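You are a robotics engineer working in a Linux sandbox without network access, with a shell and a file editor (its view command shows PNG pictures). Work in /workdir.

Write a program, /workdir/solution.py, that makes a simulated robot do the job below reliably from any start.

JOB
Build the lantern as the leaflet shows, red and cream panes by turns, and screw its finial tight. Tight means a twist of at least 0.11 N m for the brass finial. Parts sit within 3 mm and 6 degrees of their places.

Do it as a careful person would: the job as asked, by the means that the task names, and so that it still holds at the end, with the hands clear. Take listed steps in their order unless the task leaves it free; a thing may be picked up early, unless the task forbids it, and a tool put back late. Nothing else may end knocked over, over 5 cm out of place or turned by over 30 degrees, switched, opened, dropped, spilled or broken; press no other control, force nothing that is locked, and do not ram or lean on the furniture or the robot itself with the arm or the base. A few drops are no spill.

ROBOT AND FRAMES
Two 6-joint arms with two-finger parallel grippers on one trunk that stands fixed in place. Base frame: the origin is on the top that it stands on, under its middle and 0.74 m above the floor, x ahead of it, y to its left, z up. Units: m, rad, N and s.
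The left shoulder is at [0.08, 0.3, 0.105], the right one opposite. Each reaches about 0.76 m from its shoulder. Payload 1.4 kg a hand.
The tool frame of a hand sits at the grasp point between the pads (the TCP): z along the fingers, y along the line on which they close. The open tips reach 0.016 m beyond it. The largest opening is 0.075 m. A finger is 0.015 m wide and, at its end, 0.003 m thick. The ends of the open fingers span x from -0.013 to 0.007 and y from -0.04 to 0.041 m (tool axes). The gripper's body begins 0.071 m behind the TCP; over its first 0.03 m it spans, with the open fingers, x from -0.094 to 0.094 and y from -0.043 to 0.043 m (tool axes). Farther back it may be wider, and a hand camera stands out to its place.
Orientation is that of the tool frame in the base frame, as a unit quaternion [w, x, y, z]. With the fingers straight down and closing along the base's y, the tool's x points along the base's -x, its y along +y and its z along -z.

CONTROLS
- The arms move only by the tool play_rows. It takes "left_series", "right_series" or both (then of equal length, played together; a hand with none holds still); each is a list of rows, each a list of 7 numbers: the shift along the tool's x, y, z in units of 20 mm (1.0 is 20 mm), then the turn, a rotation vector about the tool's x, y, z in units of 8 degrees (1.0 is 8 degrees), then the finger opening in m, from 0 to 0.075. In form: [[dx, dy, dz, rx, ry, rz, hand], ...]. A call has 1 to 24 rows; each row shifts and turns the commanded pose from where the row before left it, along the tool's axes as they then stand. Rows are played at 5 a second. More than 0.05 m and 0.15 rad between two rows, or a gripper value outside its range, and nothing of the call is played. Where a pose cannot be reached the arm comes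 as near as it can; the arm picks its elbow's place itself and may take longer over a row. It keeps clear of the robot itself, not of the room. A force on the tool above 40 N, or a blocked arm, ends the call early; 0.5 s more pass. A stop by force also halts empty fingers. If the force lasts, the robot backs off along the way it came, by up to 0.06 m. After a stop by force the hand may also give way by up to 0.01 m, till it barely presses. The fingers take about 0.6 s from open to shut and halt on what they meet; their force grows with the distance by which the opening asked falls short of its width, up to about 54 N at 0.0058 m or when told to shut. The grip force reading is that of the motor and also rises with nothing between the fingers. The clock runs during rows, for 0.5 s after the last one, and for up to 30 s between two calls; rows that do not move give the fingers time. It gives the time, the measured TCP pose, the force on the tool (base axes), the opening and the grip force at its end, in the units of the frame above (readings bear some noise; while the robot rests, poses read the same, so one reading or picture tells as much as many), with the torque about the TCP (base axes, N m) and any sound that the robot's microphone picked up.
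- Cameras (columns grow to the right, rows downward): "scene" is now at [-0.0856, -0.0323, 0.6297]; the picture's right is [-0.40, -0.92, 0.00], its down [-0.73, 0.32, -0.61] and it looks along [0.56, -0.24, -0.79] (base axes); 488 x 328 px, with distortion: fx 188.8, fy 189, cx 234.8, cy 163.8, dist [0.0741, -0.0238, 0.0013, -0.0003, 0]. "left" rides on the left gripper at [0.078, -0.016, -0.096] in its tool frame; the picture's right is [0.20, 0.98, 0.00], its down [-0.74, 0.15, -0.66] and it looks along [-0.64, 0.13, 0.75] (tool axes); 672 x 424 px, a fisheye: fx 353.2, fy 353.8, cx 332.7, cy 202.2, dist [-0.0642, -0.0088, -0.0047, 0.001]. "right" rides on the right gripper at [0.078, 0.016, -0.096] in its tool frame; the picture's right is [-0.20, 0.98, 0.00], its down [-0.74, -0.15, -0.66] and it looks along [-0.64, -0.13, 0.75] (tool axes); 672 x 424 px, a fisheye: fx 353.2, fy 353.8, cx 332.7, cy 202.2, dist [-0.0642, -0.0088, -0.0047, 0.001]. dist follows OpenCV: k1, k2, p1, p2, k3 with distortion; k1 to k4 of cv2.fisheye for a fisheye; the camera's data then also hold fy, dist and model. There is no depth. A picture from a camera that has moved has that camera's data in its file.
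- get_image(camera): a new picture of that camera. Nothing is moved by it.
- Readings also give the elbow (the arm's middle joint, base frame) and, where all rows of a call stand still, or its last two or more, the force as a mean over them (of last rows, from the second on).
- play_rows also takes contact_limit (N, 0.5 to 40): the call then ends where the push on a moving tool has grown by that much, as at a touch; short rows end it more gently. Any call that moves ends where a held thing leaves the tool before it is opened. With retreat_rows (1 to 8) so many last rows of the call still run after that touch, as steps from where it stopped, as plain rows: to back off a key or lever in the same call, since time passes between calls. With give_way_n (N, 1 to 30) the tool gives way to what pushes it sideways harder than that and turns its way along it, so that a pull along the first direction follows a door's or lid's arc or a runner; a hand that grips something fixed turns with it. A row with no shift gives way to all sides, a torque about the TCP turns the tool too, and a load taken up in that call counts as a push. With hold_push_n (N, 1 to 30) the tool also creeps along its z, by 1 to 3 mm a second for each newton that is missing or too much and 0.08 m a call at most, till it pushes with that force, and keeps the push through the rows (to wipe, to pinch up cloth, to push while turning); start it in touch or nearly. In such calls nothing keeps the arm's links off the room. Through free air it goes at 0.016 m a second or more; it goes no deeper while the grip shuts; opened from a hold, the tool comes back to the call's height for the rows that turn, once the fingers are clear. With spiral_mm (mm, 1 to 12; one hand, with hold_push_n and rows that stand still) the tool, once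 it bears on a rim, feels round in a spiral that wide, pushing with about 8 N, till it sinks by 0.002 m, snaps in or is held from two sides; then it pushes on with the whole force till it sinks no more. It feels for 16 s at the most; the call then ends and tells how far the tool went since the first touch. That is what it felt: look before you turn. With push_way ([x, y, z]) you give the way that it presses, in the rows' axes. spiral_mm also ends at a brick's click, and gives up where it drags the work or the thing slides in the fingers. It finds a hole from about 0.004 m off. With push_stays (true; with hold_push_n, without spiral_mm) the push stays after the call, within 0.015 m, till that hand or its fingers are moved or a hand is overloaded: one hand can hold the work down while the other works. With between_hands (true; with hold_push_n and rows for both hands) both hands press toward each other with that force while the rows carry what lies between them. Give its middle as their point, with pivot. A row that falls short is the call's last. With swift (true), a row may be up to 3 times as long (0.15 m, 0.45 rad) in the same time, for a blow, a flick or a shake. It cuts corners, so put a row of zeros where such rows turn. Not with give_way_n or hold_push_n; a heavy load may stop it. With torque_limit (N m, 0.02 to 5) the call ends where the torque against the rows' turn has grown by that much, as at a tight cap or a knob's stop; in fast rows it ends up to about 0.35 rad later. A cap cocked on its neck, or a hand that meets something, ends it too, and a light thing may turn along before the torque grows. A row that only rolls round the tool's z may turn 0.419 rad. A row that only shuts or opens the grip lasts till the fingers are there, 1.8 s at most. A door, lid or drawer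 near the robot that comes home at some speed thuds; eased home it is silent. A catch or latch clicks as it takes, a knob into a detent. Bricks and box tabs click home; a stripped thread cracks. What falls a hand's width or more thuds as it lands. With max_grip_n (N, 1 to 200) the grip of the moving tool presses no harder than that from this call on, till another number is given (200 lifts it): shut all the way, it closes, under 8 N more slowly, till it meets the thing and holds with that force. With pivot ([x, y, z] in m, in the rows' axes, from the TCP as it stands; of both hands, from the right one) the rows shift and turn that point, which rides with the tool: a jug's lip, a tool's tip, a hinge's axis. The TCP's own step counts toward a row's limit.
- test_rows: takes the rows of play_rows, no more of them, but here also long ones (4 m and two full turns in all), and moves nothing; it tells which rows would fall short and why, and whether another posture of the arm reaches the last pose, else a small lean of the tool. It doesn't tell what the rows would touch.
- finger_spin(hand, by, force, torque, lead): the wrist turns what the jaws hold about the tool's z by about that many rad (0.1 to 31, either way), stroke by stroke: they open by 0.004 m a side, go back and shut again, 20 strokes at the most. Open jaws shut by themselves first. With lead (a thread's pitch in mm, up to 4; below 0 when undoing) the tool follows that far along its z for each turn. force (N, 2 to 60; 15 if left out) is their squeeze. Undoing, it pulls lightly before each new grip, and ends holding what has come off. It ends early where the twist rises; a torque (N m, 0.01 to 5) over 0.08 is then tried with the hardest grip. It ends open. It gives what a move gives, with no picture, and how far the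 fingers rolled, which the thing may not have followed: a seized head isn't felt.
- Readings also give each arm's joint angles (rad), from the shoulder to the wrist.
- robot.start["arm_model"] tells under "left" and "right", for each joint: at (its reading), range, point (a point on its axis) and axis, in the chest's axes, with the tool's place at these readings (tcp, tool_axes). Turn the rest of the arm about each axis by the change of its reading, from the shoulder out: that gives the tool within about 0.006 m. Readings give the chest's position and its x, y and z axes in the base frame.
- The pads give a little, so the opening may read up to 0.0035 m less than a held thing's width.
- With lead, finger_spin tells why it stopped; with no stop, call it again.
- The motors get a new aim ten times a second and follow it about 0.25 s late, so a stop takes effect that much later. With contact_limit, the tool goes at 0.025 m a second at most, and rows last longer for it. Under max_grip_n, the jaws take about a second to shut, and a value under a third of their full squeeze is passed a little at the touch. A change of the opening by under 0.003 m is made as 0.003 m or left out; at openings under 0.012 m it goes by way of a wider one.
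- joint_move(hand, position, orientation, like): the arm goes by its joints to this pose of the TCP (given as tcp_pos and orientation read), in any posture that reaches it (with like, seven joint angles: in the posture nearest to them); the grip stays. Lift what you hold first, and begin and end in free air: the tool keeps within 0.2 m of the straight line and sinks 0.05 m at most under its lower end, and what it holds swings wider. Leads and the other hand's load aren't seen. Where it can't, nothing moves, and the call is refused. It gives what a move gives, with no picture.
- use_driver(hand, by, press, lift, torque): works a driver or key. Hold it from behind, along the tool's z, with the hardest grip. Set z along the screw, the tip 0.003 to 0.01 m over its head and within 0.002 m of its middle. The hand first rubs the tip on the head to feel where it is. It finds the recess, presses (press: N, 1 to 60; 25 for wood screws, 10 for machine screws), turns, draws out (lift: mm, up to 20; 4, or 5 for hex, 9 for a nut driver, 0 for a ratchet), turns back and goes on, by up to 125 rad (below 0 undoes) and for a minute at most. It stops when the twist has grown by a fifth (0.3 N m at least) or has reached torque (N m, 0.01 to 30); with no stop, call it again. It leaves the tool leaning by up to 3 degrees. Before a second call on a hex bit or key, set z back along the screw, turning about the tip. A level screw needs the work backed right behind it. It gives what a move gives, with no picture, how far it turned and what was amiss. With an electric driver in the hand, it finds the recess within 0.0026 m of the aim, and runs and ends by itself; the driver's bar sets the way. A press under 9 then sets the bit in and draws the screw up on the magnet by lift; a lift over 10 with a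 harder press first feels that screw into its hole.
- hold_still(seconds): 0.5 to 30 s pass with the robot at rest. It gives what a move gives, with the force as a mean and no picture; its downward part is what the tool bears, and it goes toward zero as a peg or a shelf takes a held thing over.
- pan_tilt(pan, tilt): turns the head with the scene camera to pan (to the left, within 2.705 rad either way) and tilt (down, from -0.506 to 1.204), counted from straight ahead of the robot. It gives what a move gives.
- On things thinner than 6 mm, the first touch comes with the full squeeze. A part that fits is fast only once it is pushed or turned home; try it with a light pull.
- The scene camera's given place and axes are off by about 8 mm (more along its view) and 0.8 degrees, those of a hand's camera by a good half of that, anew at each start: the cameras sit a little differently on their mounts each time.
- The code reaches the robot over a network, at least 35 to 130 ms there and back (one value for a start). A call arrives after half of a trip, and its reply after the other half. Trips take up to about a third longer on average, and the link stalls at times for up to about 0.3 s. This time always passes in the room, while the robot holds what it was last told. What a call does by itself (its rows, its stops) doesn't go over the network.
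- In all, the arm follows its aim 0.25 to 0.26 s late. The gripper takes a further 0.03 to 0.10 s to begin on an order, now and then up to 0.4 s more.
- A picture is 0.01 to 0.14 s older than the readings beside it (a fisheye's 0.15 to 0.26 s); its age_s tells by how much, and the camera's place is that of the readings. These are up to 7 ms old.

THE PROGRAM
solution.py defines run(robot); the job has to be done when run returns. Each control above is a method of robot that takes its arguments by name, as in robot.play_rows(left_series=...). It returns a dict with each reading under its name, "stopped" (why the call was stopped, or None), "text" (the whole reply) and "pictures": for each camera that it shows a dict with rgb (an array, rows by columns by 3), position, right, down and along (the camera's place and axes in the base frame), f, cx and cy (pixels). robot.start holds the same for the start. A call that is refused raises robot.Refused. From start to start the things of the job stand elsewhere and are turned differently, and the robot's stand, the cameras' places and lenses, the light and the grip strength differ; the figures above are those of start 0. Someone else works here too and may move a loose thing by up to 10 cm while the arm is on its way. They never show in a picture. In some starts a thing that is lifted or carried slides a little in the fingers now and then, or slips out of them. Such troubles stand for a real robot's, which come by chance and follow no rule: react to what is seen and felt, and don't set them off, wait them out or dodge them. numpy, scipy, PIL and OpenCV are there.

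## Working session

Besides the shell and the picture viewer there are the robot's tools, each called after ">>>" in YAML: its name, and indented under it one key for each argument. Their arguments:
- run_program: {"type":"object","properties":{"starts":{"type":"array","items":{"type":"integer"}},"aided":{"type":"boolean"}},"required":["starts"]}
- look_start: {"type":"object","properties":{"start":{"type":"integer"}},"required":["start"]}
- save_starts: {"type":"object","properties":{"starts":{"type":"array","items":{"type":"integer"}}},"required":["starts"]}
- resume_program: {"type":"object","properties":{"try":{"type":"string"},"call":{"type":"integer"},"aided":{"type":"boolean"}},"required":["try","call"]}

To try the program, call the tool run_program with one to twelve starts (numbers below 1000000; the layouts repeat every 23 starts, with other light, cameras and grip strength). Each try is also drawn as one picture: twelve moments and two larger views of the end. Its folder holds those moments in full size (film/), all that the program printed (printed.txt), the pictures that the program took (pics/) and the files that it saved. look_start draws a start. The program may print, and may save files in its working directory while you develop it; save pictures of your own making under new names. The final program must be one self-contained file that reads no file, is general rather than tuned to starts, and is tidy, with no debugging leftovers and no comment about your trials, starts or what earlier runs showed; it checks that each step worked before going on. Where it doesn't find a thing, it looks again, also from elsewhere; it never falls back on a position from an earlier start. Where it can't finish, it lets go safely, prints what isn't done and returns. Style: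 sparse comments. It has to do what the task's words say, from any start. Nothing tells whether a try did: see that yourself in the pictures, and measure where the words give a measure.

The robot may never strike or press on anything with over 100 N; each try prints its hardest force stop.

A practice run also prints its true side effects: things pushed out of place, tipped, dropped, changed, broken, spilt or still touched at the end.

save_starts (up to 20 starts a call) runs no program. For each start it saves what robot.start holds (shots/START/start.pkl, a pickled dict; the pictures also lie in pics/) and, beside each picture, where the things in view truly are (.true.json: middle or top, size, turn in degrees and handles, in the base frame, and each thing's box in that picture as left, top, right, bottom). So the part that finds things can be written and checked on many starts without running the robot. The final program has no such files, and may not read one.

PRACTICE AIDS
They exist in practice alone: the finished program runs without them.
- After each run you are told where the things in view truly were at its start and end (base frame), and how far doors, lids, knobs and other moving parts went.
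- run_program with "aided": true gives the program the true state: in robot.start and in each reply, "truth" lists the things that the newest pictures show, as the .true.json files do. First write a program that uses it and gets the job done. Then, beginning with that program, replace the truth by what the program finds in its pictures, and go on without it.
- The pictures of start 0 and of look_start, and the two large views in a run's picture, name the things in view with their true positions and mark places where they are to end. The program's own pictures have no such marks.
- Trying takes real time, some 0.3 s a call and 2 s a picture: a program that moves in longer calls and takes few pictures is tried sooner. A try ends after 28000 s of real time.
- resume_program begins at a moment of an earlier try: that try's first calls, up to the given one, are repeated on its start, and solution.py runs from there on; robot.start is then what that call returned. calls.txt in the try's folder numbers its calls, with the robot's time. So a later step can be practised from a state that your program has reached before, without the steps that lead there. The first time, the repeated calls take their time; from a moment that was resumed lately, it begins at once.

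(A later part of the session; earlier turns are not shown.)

```bash
cd /workdir; cat src/i_build*
```

```text
NEARBY = np.r_[2 * MM, 2 * MM, 1.2 * MM, 0.3 * DEG, 0.3 * DEG, 0.6 * DEG]
SWAY = np.r_[2 * MM, 2 * MM, MM, 0.4 * DEG, 0.4 * DEG, 1.5 * DEG]
ORIGIN = np.zeros(3)


class Hand(Workplace):
    """Takes parts and seats them."""

    def __init__(self, robot):
        super().__init__(robot)
        self.grasp, self.planned_hold, self.unsure = None, None, False

    def reach(self, part, grasp=None):
        return Reach(self.arm, self.solids(part), grasp or GRASPS[part.name])

    def best_hold(self, part, target):
        g = self.reach(part).hold(part.pose, target)
        if g is None:
            raise Trouble(f"the hand can't get at the {part.name}")
        return g

    def see(self, part, spread):
        """Looks at a part once more, or at the rack or the lantern that it sits in."""
        pic = self.arm.picture()
        if part.host in (self.base, self.rack):
            return self.see_host(part.host, pic)
        f = fit(pic, part.model, part.pose, spread, WIDE, self.covers(pic, part))
        if f.match < 0.3:
            raise Lost(part)
        part.leave(f.pose)

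    def see_rack(self, pic):
        model = make_pane_rack([(p.model, p.place) for p in self.racked()])
        f = fit(pic, model, level(self.rack.pose), NEARBY, WIDE, self.covers(pic, *self.racked()))
        if f.seen > 40 and f.match > 0.3:
            self.rack.leave(f.pose)

    def see_lantern(self, pic):
        f = fit(pic, self.lantern(), level(self.base.pose), NEARBY, WIDE, self.covers(pic, *self.built()))
        if f.seen > 40 and f.match < 0.32:
            raise Lost(self.base)
        if f.seen > 40:
            self.base.leave(f.pose)

    def see_roof(self, pic):
        f = fit(pic, ROOF, self.roof.pose, SWAY, WIDE, self.covers(pic, *self.built()))
        if f.seen < 40 or f.match < 0.32:
            raise Lost(self.roof)
        self.roof.leave(inv(self.base.pose) @ f.pose, self.base)

    def see_host(self, host, pic):
        if host is not None:
            {self.roof: self.see_roof, self.base: self.see_lantern, self.rack: self.see_rack}[host](pic)

    def see_held(self, pic, least=0.0):
        """Finds how the part lies in the fingers, and how far it has slid; less than least doesn't count."""
        part, pic = self.held, between_fingers(pic)
        t = pic.tool @ self.in_hand
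        others = self.solids() + [s for p in self.parts if p.host is part for s in p.solids()]
        f = fit(pic, part.model, t, between_pads(self.in_hand, 0.03 * DEG), WIDE, others)
        f = fit(pic, part.model, t, between_pads(self.in_hand, 0.2 * DEG), (1.5, 1.5), others, f.pose)
        far = hunt(pic, part.model, t, pic.tool, SLID, others, 1000)
        f = far if far.match > f.match + 0.08 else f
        slid = length(gap(t, f.pose)[:3]) if f.seen > 20 and f.match > 0.3 else 0.0
        if slid > least:
            self.in_hand = inv(pic.tool) @ f.pose
        return slid

    def approach(self, part, g, grasp):
        """Brings the open fingers round a part."""
        arm, self.grasp = self.arm, grasp
        self.open_to(grasp.opening)
        self.travel(way_out(arm, part.pose @ g)[-1])
        self.see(part, grasp.spread)
        arm.sync()
        way_in = way_out(arm, part.pose @ g)[1::-1] + [shifted(part.pose @ g, Z * 0.001)]
        if not arm.follow([arm.motors(t)[0] for t in way_in], pace=0.25, rest=0):
            raise Lost(part)
        arm.steer(ORIGIN, (part.pose @ g)[:3, 3], [MM, 1.2 * MM, 1.5 * MM])

    def take(self, part, g, grasp):
        arm = self.arm
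        self.approach(part, g, grasp)
        arm.play([], rest=2)
        self.see(part, grasp.spread)
        if grasp.spread is FALLEN:
            arm.lower(ORIGIN, (part.pose @ g)[2, 3] - 0.001)
        if abs(arm.grip(0, max_grip_n=grasp.force, rest=6) - grasp.width) > 0.003:
            arm.grip(grasp.opening)
            raise Lost(part)
        self.held, self.in_hand = part, squeezed(inv(arm.tool) @ part.pose, part.name == "pane")
        self.planned_hold, self.unsure = g, False
        self.lift(part.pose[:3, 2] if part.name == "post" and lean(part.pose) < 20 * DEG else Z)

    def lift(self, way):
        self.arm.load = self.grasp.weight
        self.arm.slide(shifted(self.arm.tool, way * (self.grasp.depth + 0.006)), step=0.004, pace=0.15)
        self.check_grip()
        if self.held.name != "pane":
            self.see_held(self.arm.picture())

    def free_spots(self, part, poses_at):
        """(cost, pose) choices of free places on the table; poses_at gives the part's poses at a place and bearing."""
        room, options = Room(self.arm, self.solids(part)), []
        for radius, around in itertools.product(np.arange(0.2, 0.45, 0.035), np.arange(-80, 75, 8) * DEG):
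            p = shoulder("right") * [1, 1, 0] + radius * bearing(around)
            outwards = self.rack.pose[1, 3] - p[1]
            cost = 8 * length((p - self.arm.tool[:3, 3])[:2]) + 40 * max(0.0, outwards)
            for t in poses_at(p, around) if outwards < 0.11 else ():
                clear = room.gaps(moved_balls(part.model.balls, t), table=False).min()
                if clear > 0.012:
                    options.append((cost + 150 * max(0.0, 0.035 - clear), t))
        return options

    def upright_spots(self, part):
        yaws = range(0, 180, 30) if part.name == "pane" else [0]
        return self.free_spots(part, lambda p, around: [flat(*p[:2], around + a * DEG) for a in yaws])

    def square(self):
        """Stands a pane that has slid on the table between loose fingers, and grips it anew."""
        arm, g = self.arm, self.planned_hold
        empty, spots = Room(arm, self.solids(), None, 0.011), self.upright_spots(self.held)
        spots += [(cost, t @ spin(180)) for cost, t in spots]
        t = easiest(spots, lambda t: strain(empty, [t @ g, shifted(t @ g, Z * 0.03)]))[1]
        self.travel(shifted(found(t, "free place") @ g, Z * 0.03))
        arm.sync()
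        arm.slide(shifted(t @ g, Z * 0.018), step=0.004, pace=0.15, rest=0)
        arm.lower(ORIGIN, g[2, 3] - 0.004)
        self.check_grip()
        arm.relax()
        t, seen = level(arm.tool @ self.in_hand), False
        for _ in range(5):
            tool = t @ (g if seen else spin(0 if g[1, 2] > 0 else 180) @ pane_hold(g[2, 3], 8))
            arm.grip(0.011, rest=6)
            arm.slide(tool, step=0.003, pace=0.15, rest=0)
            arm.steer(ORIGIN, tool[:3, 3], [MM, 1.2 * MM, 1.5 * MM])
            arm.grip(0, max_grip_n=self.grasp.force, rest=8)
            self.in_hand = squeezed(inv(arm.tool) @ t, True)
            self.check_grip()
            pic, t = between_fingers(arm.picture()), arm.tool @ self.in_hand
            shift = foot_shift(pic, t)
            if seen and (shift is None or abs(shift) < 0.0015):
                break
            seen = shift is not None
            t = level(t @ pose(near_edge(pic, t) * (shift if seen else 0.012)))
            self.in_hand = squeezed(inv(arm.tool) @ t, True)
        self.unsure = False
        self.lift(Z)

    def let_go(self, t, host=None):
        arm, grasp = self.arm, self.grasp
        arm.load = 0.0
        arm.relax()
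        if grasp.width == PANE[0]:
            # A pane that still rocks would fall against the side of its slot.
            arm.grip(0.011, rest=40)
        else:
            arm.grip(grasp.width + 0.004, rest=6)
        arm.grip(grasp.opening - 0.004, rest=2)
        self.held.leave(t, host)
        self.held = None
        self.lift_hand()

    def lift_hand(self):
        self.arm.follow([self.arm.motors(t)[0] for t in way_out(self.arm, self.arm.tool)], pace=0.3)

    def set_down(self, t):
        """Puts what the hand holds on the table, or a post in its rack."""
        arm = self.arm
        if self.held.name == "post" and lean(t) < 1:
            return self.put(t, None)
        self.travel(shifted(t @ inv(self.in_hand), Z * 0.018))
        if self.look(None)[1] > 0.003:
            self.travel(shifted(t @ inv(self.in_hand), Z * 0.018))
        arm.sync()
        arm.slide(shifted(t @ inv(self.in_hand), Z * 0.004), step=0.004, pace=0.15, rest=0)
        if self.held.name == "pane":
            arm.settle(shifted(t @ inv(self.in_hand), Z * 0.004))
        arm.lower(self.in_hand[:3, 3], t[2, 3] - 0.006)
        self.check_grip()
        self.let_go(arm.tool @ self.in_hand)

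    def put_away(self):
        """Puts what the hand holds down, wherever its hold allows."""
        reach, g = self.reach(self.held, self.grasp), inv(self.in_hand)
        t = easiest(self.stations(self.held), lambda t: reach.turn(t, g)[0])[1]
        self.set_down(found(t, "free place") @ reach.turn(t, g)[1])

    def over(self, seat, host, height, aside=ORIGIN):
        """The tool pose that holds the part over the mouth of its seat."""
        return shifted(placed(seat, host) @ inv(self.in_hand), Z * (self.grasp.depth + height) + aside)

    def look(self, host):
        """Looks at the host and at the held part; gives how far that has slid, where one picture tells."""
        self.check_grip()
        pic = self.arm.picture()
        if self.held is not self.roof:
            self.see_host(host, pic)
        return pic, 0.0 if self.held.name == "pane" else self.see_held(pic, 1.5 * MM)

    def bring(self, seat, host):
        """Carries the part to just before its seat; gives the seat, turned as the hand likes it."""
        part = self.held
        for _ in range(3):
            if part.name == "pane" and self.unsure:
                self.square()
            turn = self.reach(part, self.grasp).turn(placed(seat, host), inv(self.in_hand))[1]
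            if turn is None:
                if host is not None:
                    self.put_away()
                raise Trouble(f"the {part.name} lies awry in the fingers")
            turned_seat, aside = seat @ turn, 0.008 * Z
            if host is self.base and (part.name == "pane" or part.name == "post" and len(self.racked()) < 6):
                aside = 0.032 * unit(host.pose[:3, :3] @ seat[:3, 3] * [1, 1, 0]) + 0.002 * Z
            self.travel(eased(self.arm, self.over(turned_seat, host, 0.005, aside)))
            pic, slid = self.look(host)
            self.unsure = part.name == "pane" and pane_has_slid(between_fingers(pic), pic.tool @ self.in_hand)
            if slid < 0.003 and not self.unsure:
                break
        return turned_seat

    def tap(self, seat, host, search):
        """Taps the part on its seat a few times, each at the likeliest place; true once it has sunk in."""
        arm, part, grasp = self.arm, self.held, self.grasp
        across = unit(self.over(seat, host, 0)[:3, 1] * [1, 1, 0])
        axes = np.array([across, np.cross(Z, across)])

        def rim():
            return placed(seat, host)[:3, 3] + Z * grasp.depth

        def foot():
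            return apply(arm.tool, self.in_hand[:3, 3]) - rim()

        def aim(aside):
            goal = rim() + aside + 0.0035 * arm.arc(rim())
            return arm.steer(self.in_hand[:3, 3], goal, np.r_[search.play / 2, 1.6 * MM])

        arm.sync()
        for count in range(5):
            aside = search.best() @ axes
            arm.slide(self.over(seat, host, 0.004 if count else 0.006, aside), pace=0.15, rest=0)
            if part is self.roof:
                arm.settle(self.over(seat, host, 0.0035, aside))
            if count == 0:
                aim(aside)
                arm.play([], rest=2)
                if self.look(host)[1] > 0.004:
                    return False
            self.check_grip()
            if not aim(aside) and length(foot()[:2] - aside[:2]) > 0.002:
                return False
            here = foot()
            if arm.lower(self.in_hand[:3, 3], rim()[2] - min(0.005, 0.6 * grasp.depth)) and length(foot()[:2]) < 0.007:
                self.check_grip()
                if part is self.finial:
                    return True
                arm.slide(self.over(seat, host, -0.001 - grasp.depth, foot() * [1, 1, 0]), step=0.002, pace=0.08, rest=0)
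                arm.lower(self.in_hand[:3, 3], rim()[2] - grasp.depth - 0.003)
                if foot()[2] < -0.55 * grasp.depth:
                    return True
                arm.slide(self.over(seat, host, 0.002, foot() * [1, 1, 0]), step=0.002, pace=0.15, rest=0)
            elif foot()[2] > 0.0025 and part.name == "pane":
                return False
            search.missed(axes @ (here - arm.arc(rim()) * here[2]))
        return False

    def put(self, seat, host):
        """Brings what the hand holds into its seat on a host."""
        arm, part, grip = self.arm, self.held, None
        for _ in range(7):
            turned_seat = self.bring(seat, host)
            again = self.in_hand is grip
            if not again:
                grip, search = self.in_hand, Search(self.grasp.play)
            before, sunk, self.unsure = arm.tool, False, True
            try:
                sunk = self.tap(turned_seat, host, search)
                self.unsure = again or search.taps < 5
            finally:
                if not sunk:
                    arm.slide(shifted(arm.tool, Z * 0.003), pace=0.15, rest=0)
                    arm.slide(before, pace=0.15, rest=0)
            if sunk:
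                self.check_grip()
                self.let_go(turned_seat, host)
                return self.see_host(host, arm.picture())
        raise Trouble(f"the {part.name} doesn't go in")

    def stations(self, part):
        """(cost, pose) choices of where a part may be put down."""
        if part.name == "post":
            holes = [self.post_rack.pose @ t for t in POST_PLACES]
            spots = [(0, t) for t in holes if all(length(gap(t, p.pose)[:3]) > 0.012 for p in self.known(part))]
        else:
            spots = self.upright_spots(part)
        if part in (self.base, self.roof):
            return spots + [(0, level(part.pose))] * (part.pose[2, 3] < 0.01)
        return spots + [(cost + 3, t) for cost, t in self.free_spots(
            part, lambda p, around: [lying(part.model, p, around + a * DEG) for a in (-80, 80)])]

    def restand(self, part, target):
        """Puts a part down so that the hand can take it as it needs to, or at least so that it lies more handily."""
        @functools.lru_cache(None)
        def onward(k):
            t = stations[k][1]
            cost = easiest(holds, lambda g: usual.turn(t, g)[0])[0]
            if lean(t) < 1 or cost < np.inf:
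                return cost
            return 8 + reaches[-1].turn(t, tip_hold(2 * part.model.middle[2] - 0.012, 56, 0.0))[0]

        def strain_of(choice):
            reach, g, k = choice
            cost = reach.turn(stations[k][1], g)[0]
            return cost if np.isinf(cost) else cost + onward(k)

        usual, stations = self.reach(part), self.stations(part)
        holds = usual.holds_at(target)
        reaches = [self.reach(part, grasp) for grasp in MAKESHIFTS.get(part.name, ())]
        picks = sorted(((cost, reach, g) for reach in reaches for cost, g in reach.holds_at(part.pose)), key=lambda p: p[0])
        choice = holds and easiest([(cost + more, (reach, g, k)) for cost, reach, g in picks[:10]
                                    for k, (more, _) in enumerate(stations)], strain_of)[1]
        if not choice:
            raise Trouble(f"the hand can't get at the {part.name}")
        reach, g, k = choice
        part.leave(part.place @ reach.turn(part.pose, g)[1], part.host)
        self.take(part, g, reach.grasp)
        self.set_down(stations[k][1] @ reach.turn(stations[k][1], g)[1])

    def fetch(self, part, target):
        """Takes a part so that it can be brought to a target."""
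        for _ in range(2):
            if self.reach(part).hold(part.pose, target) is None:
                self.restand(part, target)
        self.take(part, self.best_hold(part, target), GRASPS[part.name])


class Builder(Hand):
    def handy_place(self):
        """A free place for the base at which the hand reaches all its seats with ease."""
        now, options = level(self.base.pose), []
        room = Room(self.arm, self.solids(self.base, self.candle))
        for radius, around in itertools.product(np.arange(0.23, 0.305, 0.01), np.arange(-40, 50, 2) * DEG):
            t = same_turn(flat(*(shoulder("right") + radius * bearing(around))[:2], around), now)
            clear = room.gaps(moved_balls(BASE.balls, t), table=False).min()
            options.append((abs(radius - 0.27) + 0.1 * length(gap(now, t)[:3]) + 3 * max(0.0, 0.03 - clear)
                            + max(0.0, 0.22 - length(gap(t, self.roof.pose)[:2])), t))
        return min(options, key=lambda o: o[0])[1]

    def draw_base_near(self):
        target = self.handy_place()
        d = gap(level(self.base.pose), target)
        if self.held is None and (length(d[:3]) > 0.015 or abs(d[5]) > 6 * DEG):
            self.fetch(self.base, target)
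        if self.held is self.base:
            self.set_down(target)
            self.base.leave(level(self.base.pose))
            self.see(self.base, ON_TABLE)

    def install(self, part, seat):
        target = self.base.pose @ seat
        if part is self.roof and self.held is None:
            g = self.best_hold(part, target)
            self.open_to(OPEN)
            self.travel(shifted(target @ self.reach(part).turn(target, g)[1] @ g, Z * 0.016))
            self.see_lantern(self.arm.picture())
        if self.held is None:
            self.fetch(part, target)
        self.put(seat, self.base)

    def next_of(self, parts, seat):
        """One that can be taken as it stands comes first, since that leaves more room round one that has fallen."""
        loose = [p for p in parts if p.host is not self.base]
        if self.held in loose:
            return self.held
        if self.held is not None:
            self.put_away()
        handy = (p for p in loose if self.reach(p).hold(p.pose, self.base.pose @ seat) is not None)
        return next(handy, max(loose, key=lambda p: lean(p.pose) > 20 * DEG))

    def fill(self, parts, seats):
        """Puts those of some like parts that are still loose into the seats that are still empty, far ones first."""
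        for seat in sorted(seats, key=lambda t: -radius_from("right", (self.base.pose @ t)[:3, 3])):
            if not any(p.host is self.base and length(gap(p.place, seat)[:3]) < 0.01 for p in parts):
                self.install(self.next_of(parts, seat), seat)

    def knocked_posts(self, pics):
        knocked = [p for p in self.posts if p.host is self.base and not stands_straight(pics, p.pose, self.solids(p))]
        for post in knocked:
            post.leave(post.pose)
            post.astray = True
        return knocked

    def slants(self):
        """How far each pane leans in its slot, as seen from above the others."""
        angles, votes, pics = np.arange(-5, 5.1, 0.25) * DEG, {pane: [] for pane in self.panes}, []
        self.open_to(GRASPS["pane"].opening)
        above = [way_out(self.arm, pane.pose @ self.best_hold(pane, pane.pose))[-1] for pane in self.panes]
        for tool in sorted(above, key=lambda t: self.arm.motors(t)[0][5]):
            self.travel(tool)
            pic = self.arm.picture()
            self.see_lantern(pic)
            pics.append(pic)
            for pane in self.panes:
                poses = [pane.pose @ pose(r=rot(Y * a)) for a in angles]
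                scores = sweep(pic, pane.model, poses, 1.5, self.solids(pane), tag=SILK)
                if scores.max() > 0.55 and length((tool - pane.pose)[:2, 3]) > 0.03:
                    votes[pane].append(angles[scores.argmax()])
        for part in self.knocked_posts(pics) + [pane for pane in self.panes if not votes[pane]]:
            raise Lost(part)
        return [np.median(votes[pane]) for pane in self.panes]

    def straighten_panes(self):
        for _ in range(8):
            leaning = [pane for pane, slant in zip(self.panes, self.slants()) if abs(slant) > 1.4 * DEG]
            if not leaning:
                return
            for pane in leaning:
                self.approach(pane, self.best_hold(pane, pane.pose), GRASPS["pane"])
                self.arm.grip(0, max_grip_n=10, rest=8)
                self.held = pane
                self.let_go(pane.place, self.base)

    def check_roof(self):
        self.see_roof(self.arm.picture())
        if self.roof.place[2, 3] > ROOF_Z + 0.0028 or lean(self.roof.place) > 1.6 * DEG:
            self.roof.leave(self.roof.pose)
            raise Trouble("the roof doesn't sit flat")

    def build_frame(self):
        if self.roof.host is None and self.held is None and self.roof.pose[2, 3] > 0.1:
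            self.fetch(self.roof, self.roof.pose)
            self.put_away()
        if self.held is not None and self.grasp is not GRASPS[self.held.name]:
            self.put_away()
        self.fill([self.candle], [pose(Z * FLOOR)])
        if not any(p.host is self.base for p in self.posts) and self.held in (None, self.base):
            self.draw_base_near()
        self.fill(self.posts, [socket_place(k) for k in range(6)])
        for model, first in ((RED, 0), (CREAM, 1)):
            self.fill([p for p in self.panes if p.model is model], [slot_place(k) for k in range(first, 6, 2)])
        if self.roof.host is None:
            if self.held is None:
                self.straighten_panes()
            self.fill([self.roof], [pose(Z * ROOF_Z)])
            self.check_roof()
```

```bash
cd /workdir; cat src/b_vision*
```

```text
# ---------------------------------------------------------------- pictures

def ramp(x, low, high):
    return np.clip((x - low) / (high - low), 0, 1)


# By the log of red over green, the log of green over blue, and the brightness.
TINTS = {
    "wood": lambda u, v, b: ramp(u, 0.33, 0.47),
    "brass": lambda u, v, b: ramp(v - u, 0.25, 0.5) * ramp(b, 20, 35),
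    "white": lambda u, v, b: ramp(u + v, 0.34, 0.24) * ramp(b, 45, 70),
    "red": lambda u, v, b: ramp(u - v, 0.55, 0.8),
}


class Picture:
    def __init__(self, data):
        self.rgb = np.asarray(data["rgb"], np.float32)
        self.soft = cv2.GaussianBlur(self.rgb, (0, 0), 0.6)
        u, _, v = np.linalg.svd(np.array([data["right"], data["down"], data["along"]], float).T)
        self.read = pose(data["position"], u @ v)
        self.pose = self.read
        self.f = np.array([data["f"], data.get("fy", data["f"])], float)
        self.c = np.array([data["cx"], data["cy"]], float)
        self.k = np.r_[np.asarray(data.get("dist", []), float), np.zeros(5)][:5]
        self.fisheye = data.get("model") == "fisheye"
        self.size = np.array(self.rgb.shape[1::-1])
        self.blind = np.zeros(self.rgb.shape[:2], np.uint8)
        self.tints = {}

    def tint(self, name):
        """How much each pixel looks like a material, from 0 to 1."""
        if name not in self.tints:
            r, g, b = np.moveaxis(np.log(self.soft + 4), -1, 0)
            self.tints[name] = TINTS[name](r - g, g - b, self.soft.max(2)).astype(np.float32)
        return self.tints[name]

    def pixels(self, c):
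        """Pixels of points given in the camera's axes."""
        k = self.k
        if self.fisheye:
            r = np.hypot(c[..., 0], c[..., 1]) + 1e-12
            t = np.minimum(np.arctan2(r, c[..., 2]), 1.35)
            s = t * t
            m = c[..., :2] * (t * (1 + s * (k[0] + s * (k[1] + s * (k[2] + s * k[3])))) / r)[..., None]
        else:
            x, y = (c[..., i] / np.maximum(c[..., 2], 1e-3) for i in (0, 1))
            s = np.minimum(x * x + y * y, 3.0)
            g = 1 + s * (k[0] + s * (k[1] + s * k[4]))
            m = np.stack([x * g + 2 * k[2] * x * y + k[3] * (s + 2 * x * x),
                          y * g + 2 * k[3] * x * y + k[2] * (s + 2 * y * y)], -1)
        return m * self.f + self.c

    def project(self, points):
        return self.pixels(apply(inv(self.pose), points))

    def rays(self, uv):
        """Unit rays through pixels, in the camera's axes."""
        uv = np.asarray(uv, float)
        m = (uv - self.c) / self.f
        for _ in range(25):
            if self.fisheye:
                t = np.linalg.norm(m, axis=-1, keepdims=True)
                c = np.concatenate([unit(m) * np.sin(t), np.cos(t)], -1)
            else:
                c = unit(np.concatenate([m, np.ones_like(m[..., :1])], -1))
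            m = m + 0.8 * (uv - self.pixels(c)) / self.f
        return c

    def project_at(self, poses, points):
        t = inv(self.pose) @ np.asarray(poses)
        return self.pixels(points @ t[:, :3, :3].transpose(0, 2, 1) + t[:, None, :3, 3])

    def on_level(self, uv, z):
        d = self.rays(uv) @ self.pose[:3, :3].T
        return self.pose[:3, 3] + d * ((z - self.pose[2, 3]) / np.minimum(d[..., 2], -1e-3))[..., None]

    def usable(self, uv, border=4):
        inside = ((uv > border) & (uv < self.size - 1 - border)).all(-1)
        if self.fisheye:
            inside &= np.linalg.norm(uv - self.c, axis=-1) < 0.49 * self.size[0]
        i = np.clip(np.rint(uv), 0, self.size - 1).astype(int)
        return inside & (self.blind[i[..., 1], i[..., 0]] == 0)

    def sample(self, uv, image=None):
        image = self.soft if image is None else image
        m = np.ascontiguousarray(uv, np.float32).reshape(-1, 2)
        count = len(m)
        m = np.vstack([m, np.zeros((-count % 512 + 512, 2), np.float32)]).reshape(-1, 512, 2)
        out = cv2.remap(image, m, None, cv2.INTER_LINEAR, borderMode=cv2.BORDER_REPLICATE)
        return out.reshape((-1,) + image.shape[2:])[:count].reshape(uv.shape[:-1] + image.shape[2:])


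# ---------------------------------------------------------------- models and their fit

# Colour steps across an edge, seen from its inner side to its outer side.
BRIGHTER = np.array([0.33, 0.33, 0.33])
GREENER = np.array([0.0, 1.0, 0.0])
BLUER = np.array([-0.5, 0.0, 1.3])
REDDER = np.array([1.5, -1.0, -0.5])
TO_BRASS = np.array([-0.1, 1.2, -0.6])
ANY = np.zeros(3)
OUTER, RING, HOLE, FOOT, HEAD, PIN, SILK, RIB = range(1, 9)


def marks_of(points, along, outward, step, tag):
    """Rows of point, direction, outer side, colour step and tag."""
    n = len(points)
    return np.hstack([np.broadcast_to(a, (n, 3)) for a in (points, along, outward, step)] + [np.full((n, 1), tag)])


def spaced(a, b, count):
    a, b = np.asarray(a, float), np.asarray(b, float)
    return a + (b - a) * (np.arange(count)[:, None] + 0.5) / count


class Model:
    """Edges to look for, convex solids that hide them, balls (x, y, z, radius) for its bulk, and points of a tint."""

    def __init__(self, tint="wood"):
        self.marks = np.zeros((0, 13))
        self.contours = []
        self.solids = []
        self.balls = np.zeros((0, 4))
        self.tint, self.tinted = tint, np.zeros((0, 3))

    def line(self, a, b, outward, step, count, tag=0):
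        self.marks = np.vstack([self.marks, marks_of(spaced(a, b, count), unit(np.subtract(b, a)), outward, step, tag)])

    def circle(self, centre, r, step, count, tag=0, outward=None):
        a = np.arange(count) * 2 * np.pi / count
        out = np.c_[np.cos(a), np.sin(a), 0 * a]
        rows = marks_of(np.asarray(centre) + r * out, np.cross(Z, out), out if outward is None else outward, step, tag)
        self.marks = np.vstack([self.marks, rows])

    def round(self, r0, z0, r1, z1, step, count, tag=0):
        """The outline of a cone or cylinder about the z axis."""
        r, z = spaced((r0, z0), (r1, z1), count).T
        slope = (r1 - r0) / (z1 - z0)

        def contour(eye):
            c = (r + slope * (eye[2] - z)) / max(length(eye[:2]), 1e-6)
            ok = np.tile(np.abs(c) < 0.95, 2)
            a = heading(eye) + np.outer([-1, 1], np.arccos(c.clip(-1, 1))).ravel()
            out = np.c_[np.cos(a), np.sin(a), 0 * a]
            points = out * np.tile(r, 2)[:, None] + np.outer(np.tile(z, 2), Z)
            return marks_of(points, unit(Z + slope * out), out, step, tag)[ok]

        self.contours.append(contour)

    def rim(self, r, z, below, above, step, count, tag=0):
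        """A round edge between faces with (r, z) normals, which counts where just one of them is seen."""
        a = np.arange(count) * 2 * np.pi / count
        out = np.c_[np.cos(a), np.sin(a), 0 * a]
        points, faces = out * r + z * Z, [out * n[0] + Z * n[1] for n in (below, above)]
        rows = marks_of(points, np.cross(Z, out), sum(faces), step, tag)
        self.contours.append(lambda eye: rows[np.prod([((eye - points) * n).sum(1) for n in faces], 0) < 0])

    def lathe(self, profile, step, spacing):
        """A solid turned about the z axis, from (r, z) points in mm that go up its side."""
        p = np.array([(0, profile[0][1])] + profile + [(0, profile[-1][1])]) * MM
        normals = unit(np.diff(p, axis=0)[:, ::-1] * [1, -1])
        for (r0, z0), (r1, z1), below, above in zip(p[1:], p[2:], normals, normals[1:]):
            if below[0] * above[1] - below[1] * above[0] > 0:
                self.rim(r0, z0, below, above, step, 4 + int(r0 / 0.0004), OUTER)
            if z1 > z0:
                self.round(r0, z0, r1, z1, step, 1 + int((z1 - z0) / spacing), OUTER)
                self.prism((0, 0), r0, z0, r1, z1, 16 if max(r0, r1) > 0.005 else 8)

    def rod(self, a, b, r, step, count, tag=0):
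        points, along = np.tile(spaced(a, b, count), (2, 1)), unit(np.subtract(b, a))
        sides = np.repeat([-1.0, 1.0], count)[:, None]

        def contour(eye):
            out = unit(np.cross(along, eye - points)) * sides
            return marks_of(points + r * out, along, out, step, tag)

        self.contours.append(contour)

    def crease(self, a, b, face, other, step, count, tag=0):
        """An edge between two faces, which counts where just one of them is seen."""
        rows = marks_of(spaced(a, b, count), unit(np.subtract(b, a)), np.add(face, other), step, tag)
        self.contours.append(lambda eye: rows[:count * int(np.dot(face, eye - a) * np.dot(other, eye - a) < 0)])

    def prism(self, centre, r0, z0, r1, z1, sides=12):
        a = (np.arange(sides) + 0.5) * 2 * np.pi / sides
        c = np.cos(np.pi / sides)

        def walls(r, slope):
            n = np.c_[np.cos(a), np.sin(a), np.full(sides, -slope)]
            return np.c_[n, n[:, :2] @ np.asarray(centre)[:2] + r * c - slope * z0] / np.hypot(1, slope)

        slope = (r1 - r0) / (z1 - z0) * c
        bounds = [walls(max(r0, r1), 0.0)] * int(abs(slope) > 1)
        self.solids.append(np.vstack([walls(r0, slope), *bounds, [0, 0, 1, z1], [0, 0, -1, -z0]]))

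    def box(self, low, high, t=np.eye(4)):
        self.solids.append(box_solid(low, high, t))

    def include(self, other, t):
        def contour(eye):
            m = other.seen_from(apply(inv(t), eye))
            return np.hstack([apply(t, m[:, :3]), m[:, 3:6] @ t[:3, :3].T, m[:, 6:9] @ t[:3, :3].T, m[:, 9:]])

        self.contours.append(contour)
        self.solids += [moved_solid(s, t) for s in other.solids]
        return self

    @property
    def middle(self):
        return Z * (self.balls[:, 2].min() + self.balls[:, 2].max()) / 2

    def seen_from(self, eye):
        return np.vstack([self.marks] + [contour(eye) for contour in self.contours])


def strung(a, b, count, radius=0.0):
    t = np.linspace(0, 1, count)[:, None]
    return np.c_[np.asarray(a) * (1 - t) + np.asarray(b) * t, np.full(count, radius)]


def moved_balls(balls, t):
    return np.c_[apply(t, balls[:, :3]), balls[:, 3]]


def box_solid(low, high, t=np.eye(4)):
    return moved_solid(np.c_[np.vstack([np.eye(3), -np.eye(3)]), np.r_[high, -np.asarray(low)]], t)


def moved_solid(planes, t):
    n = planes[:, :3] @ t[:3, :3].T
    return np.c_[n, planes[:, 3] + n @ t[:3, 3]]


def hidden(points, eye, solids, grow=-0.0003):
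    out = np.zeros(len(points), bool)
    d = eye - points
    for s in solids:
        k = d @ s[:, :3].T
        k[np.abs(k) < 1e-12] = 1e-12
        t = (s[:, 3] + grow - points @ s[:, :3].T) / k
        out |= np.where(k < 0, t, 0).max(1).clip(0) < np.where(k > 0, t, 1).min(1).clip(None, 1)
    return out


def find_edges(pic, uv, normal, step, reach):
    """For each mark the offset along its normal of the best colour step, and its strength."""
    s = np.arange(-reach - 1.5, reach + 1.51, 0.5)
    along = normal[:, ::-1] * [1, -1]
    grid = (uv[:, None, None] + normal[:, None, None] * s[None, :, None, None]
            + along[:, None, None] * np.array([-1.2, 0, 1.2])[None, None, :, None])
    v = pic.sample(grid).mean(2)
    rise = v[:, 4:] - v[:, :-4]
    signed = np.abs(step).sum(1) > 0
    g = np.where(signed[:, None], (rise * step[:, None]).sum(2), np.linalg.norm(rise, axis=2) * 0.6)
    s = s[2:-2]
    peak = np.zeros_like(g, bool)
    peak[:, 1:-1] = (g[:, 1:-1] >= g[:, :-2]) & (g[:, 1:-1] > g[:, 2:])
    strength = g / (6 + 0.1 * v[:, 2:-2].mean(2))
    merit = np.where(peak, np.tanh(np.maximum(strength, 0) / 2.5) * np.exp(-0.5 * (s / (0.9 * reach)) ** 2), 0)
    k = merit.argmax(1).clip(1, len(s) - 2)
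    i = np.arange(len(uv))
    a, b, c = g[i, k - 1], g[i, k], g[i, k + 1]
    fine = np.clip(0.5 * (a - c) / np.minimum(a - 2 * b + c, -1e-6), -0.5, 0.5)
    return s[k] + 0.5 * fine, np.where(merit[i, k] > 0, strength[i, k], 0)


class Fit:
    """A model's pose in the base frame, with what the edges tell about it (own axes)."""

    def __init__(self, t, info, pull, match, seen, marks, hits):
        self.pose, self.info, self.pull = t, info, pull
        self.match, self.seen = match, seen
        self.marks, self.hits = marks, hits

    def share(self, tag):
        mine = self.marks[:, 12] == tag
        return float(self.hits[mine].mean()) if mine.sum() >= 3 else 0.0


def outline(pic, model, t, others=()):
    """The marks of a model that a picture should show."""
    to_cam = inv(pic.pose) @ t
    eye = inv(to_cam)[:3, 3]
    marks = model.seen_from(eye)
    marks = marks[pic.usable(pic.pixels(apply(to_cam, marks[:, :3])))]
    marks = marks[~hidden(marks[:, :3], eye, model.solids)]
    beside = marks[:, :3] + 0.0004 * unit(marks[:, 6:9])
    behind = beside + 0.004 * unit(beside - eye)
    if OUTER in marks[:, 12]:
        marks = marks[(marks[:, 12] != OUTER) | ~hidden(behind, 2 * beside - eye, model.solids, 0.0)]
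    if len(others) and len(marks):
        marks = marks[~hidden(apply(t, marks[:, :3]), pic.pose[:3, 3], others, 0.0015)]
    return marks


def edge_rows(pic, marks, t, reach):
    to_cam = inv(pic.pose) @ t
    r = to_cam[:3, :3]
    c = apply(to_cam, marks[:, :3])
    uv = pic.pixels(c)
    slope = np.stack([(pic.pixels(c + 1e-5 * r[:, i]) - uv) / 1e-5 for i in range(3)], -1)
    normal = unit(np.einsum("nij,nj->ni", slope, marks[:, 3:6]))[:, ::-1] * [1, -1]
    side = np.einsum("ni,nij,nj->n", normal, slope, marks[:, 6:9])
    normal = normal * np.where(side < 0, -1, 1)[:, None]
    offset, strength = find_edges(pic, uv, normal, marks[:, 9:12], reach)
    g = np.einsum("ni,nij->nj", normal, slope)
    return np.hstack([g, np.cross(marks[:, :3], g)]), offset, strength


def fit(pics, model, guess, spread, reaches=(4, 3, 2, 2, 1.5), others=(), start=None):
    """Fits a model to the edges in pictures; spread is the guess's 6 x 6 covariance or deviations."""
    pics = pics if isinstance(pics, (list, tuple)) else [pics]
    spread = np.asarray(spread, float)
    prior = np.linalg.inv(spread if spread.ndim == 2 else np.diag(spread ** 2 + 1e-14))
    t = guess if start is None else start
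    for n, reach in enumerate(reaches):
        if n % 2 == 0:
            marks = [outline(p, model, t, others) for p in pics]
        rows = [edge_rows(p, m, t, reach) for p, m in zip(pics, marks) if len(m)]
        if not rows:
            return Fit(t, np.zeros((6, 6)), np.zeros(6), 0.0, 0, np.zeros((0, 13)), np.zeros(0, bool))
        jac, offset, strength = (np.concatenate(a) for a in zip(*rows))
        trust = np.clip((strength - 0.35) / 1.2, 0, 1) / 0.6 ** 2
        d = np.zeros(6)
        for scale in np.geomspace(reach, max(0.5, 0.25 * reach), 5):
            w = trust / (1 + ((offset - jac @ d) / scale) ** 2) ** 2
            info = jac.T @ (jac * w[:, None])
            d = np.linalg.solve(info + prior, jac.T @ (w * offset) + prior @ gap(t, guess))
        t = nudged(t, d)
    miss = offset - jac @ d
    hits = (np.abs(miss) < 0.8) & (strength > 0.6)
    return Fit(t, info, jac.T @ (w * miss), float(hits.mean()), len(hits), np.vstack(marks), hits)


def sweep(pic, model, poses, blur=2.0, others=(), around=None, tag=None):
    """How well the model's edges, or those with a tag, meet the picture's at each of many nearby poses."""
    around = poses[len(poses) // 2] if around is None else around
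    marks = outline(pic, model, around, others)
    marks = marks if tag is None else marks[marks[:, 12] == tag]
    if len(marks) < 8:
        return np.zeros(len(poses))
    marks = marks[::max(1, len(marks) // 160)]
    image = cv2.GaussianBlur(pic.rgb, (0, 0), blur * 0.6)
    to_cam = inv(pic.pose)
    base = apply(to_cam @ around, marks[:, :3])
    r = (to_cam @ around)[:3, :3]
    uv = pic.pixels(base)
    normal = unit(pic.pixels(base + 1e-5 * marks[:, 3:6] @ r.T) - uv)[:, ::-1] * [1, -1]
    side = ((pic.pixels(base + 1e-5 * marks[:, 6:9] @ r.T) - uv) * normal).sum(1)
    normal = normal * np.where(side < 0, -blur, blur)[:, None] * 0.75
    uv = pic.project_at(poses, marks[:, :3])
    a, b = pic.sample(uv - normal, image), pic.sample(uv + normal, image)
    signed = np.abs(marks[:, 9:12]).sum(1) > 0
    g = np.where(signed, ((b - a) * marks[:, 9:12]).sum(2), 0.4 * np.linalg.norm(b - a, axis=2))
    return (np.tanh(g / (12 + 0.1 * (a + b).mean(2))) * pic.usable(uv)).mean(1)


def spread_at(frame, deviations, t):
    """The root of the covariance of pose t, where it is uncertain along and about another frame's axes."""
    r, p = (inv(t) @ frame)[:3, :3], (inv(t) @ frame)[:3, 3]
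    return np.block([[r, skew(p) @ r], [0 * r, r]]) * deviations


def narrow_down(score, guess, frame, deviations, count):
    """The best poses round a guess, by deviations along and about a frame's axes, searched coarsely at first."""
    rng, in_frame, best, kept = np.random.default_rng(0), inv(frame) @ guess, guess, np.zeros((1, 6))
    for blur, noise in ((9, 1.2), (7, 0.5), (5, 0.25), (3.5, 0.12), (2.5, 0.06)):
        tries = np.vstack([kept, kept[np.arange(count) % len(kept)] + noise * rng.normal(size=(count, 6))])
        moves = np.tile(np.eye(4), (len(tries), 1, 1))
        moves[:, :3, 3] = (tries * deviations)[:, :3]
        moves[:, :3, :3] = Rotation.from_rotvec((tries * deviations)[:, 3:]).as_matrix()
        poses = frame @ moves @ in_frame
        order = np.argsort(0.002 * (tries ** 2).sum(1) - score(poses, blur, best))[:40]
        kept, best = tries[order], poses[order[0]]
    return poses[order]


def hunt(pic, model, guess, frame, deviations, others=(), count=2500):
    """Fits a model that may be far from its guess."""
    poses = narrow_down(lambda poses, blur, best: sweep(pic, model, poses, blur, others, best),
                        guess, frame, deviations, count)
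    root = spread_at(frame, deviations, poses[0])
    fits = [fit(pic, model, t, root @ root.T / 9, (6, 5, 4, 3, 2, 2, 1.5), others) for t in poses[:30:10]]
    return max(fits, key=lambda f: f.match)
```

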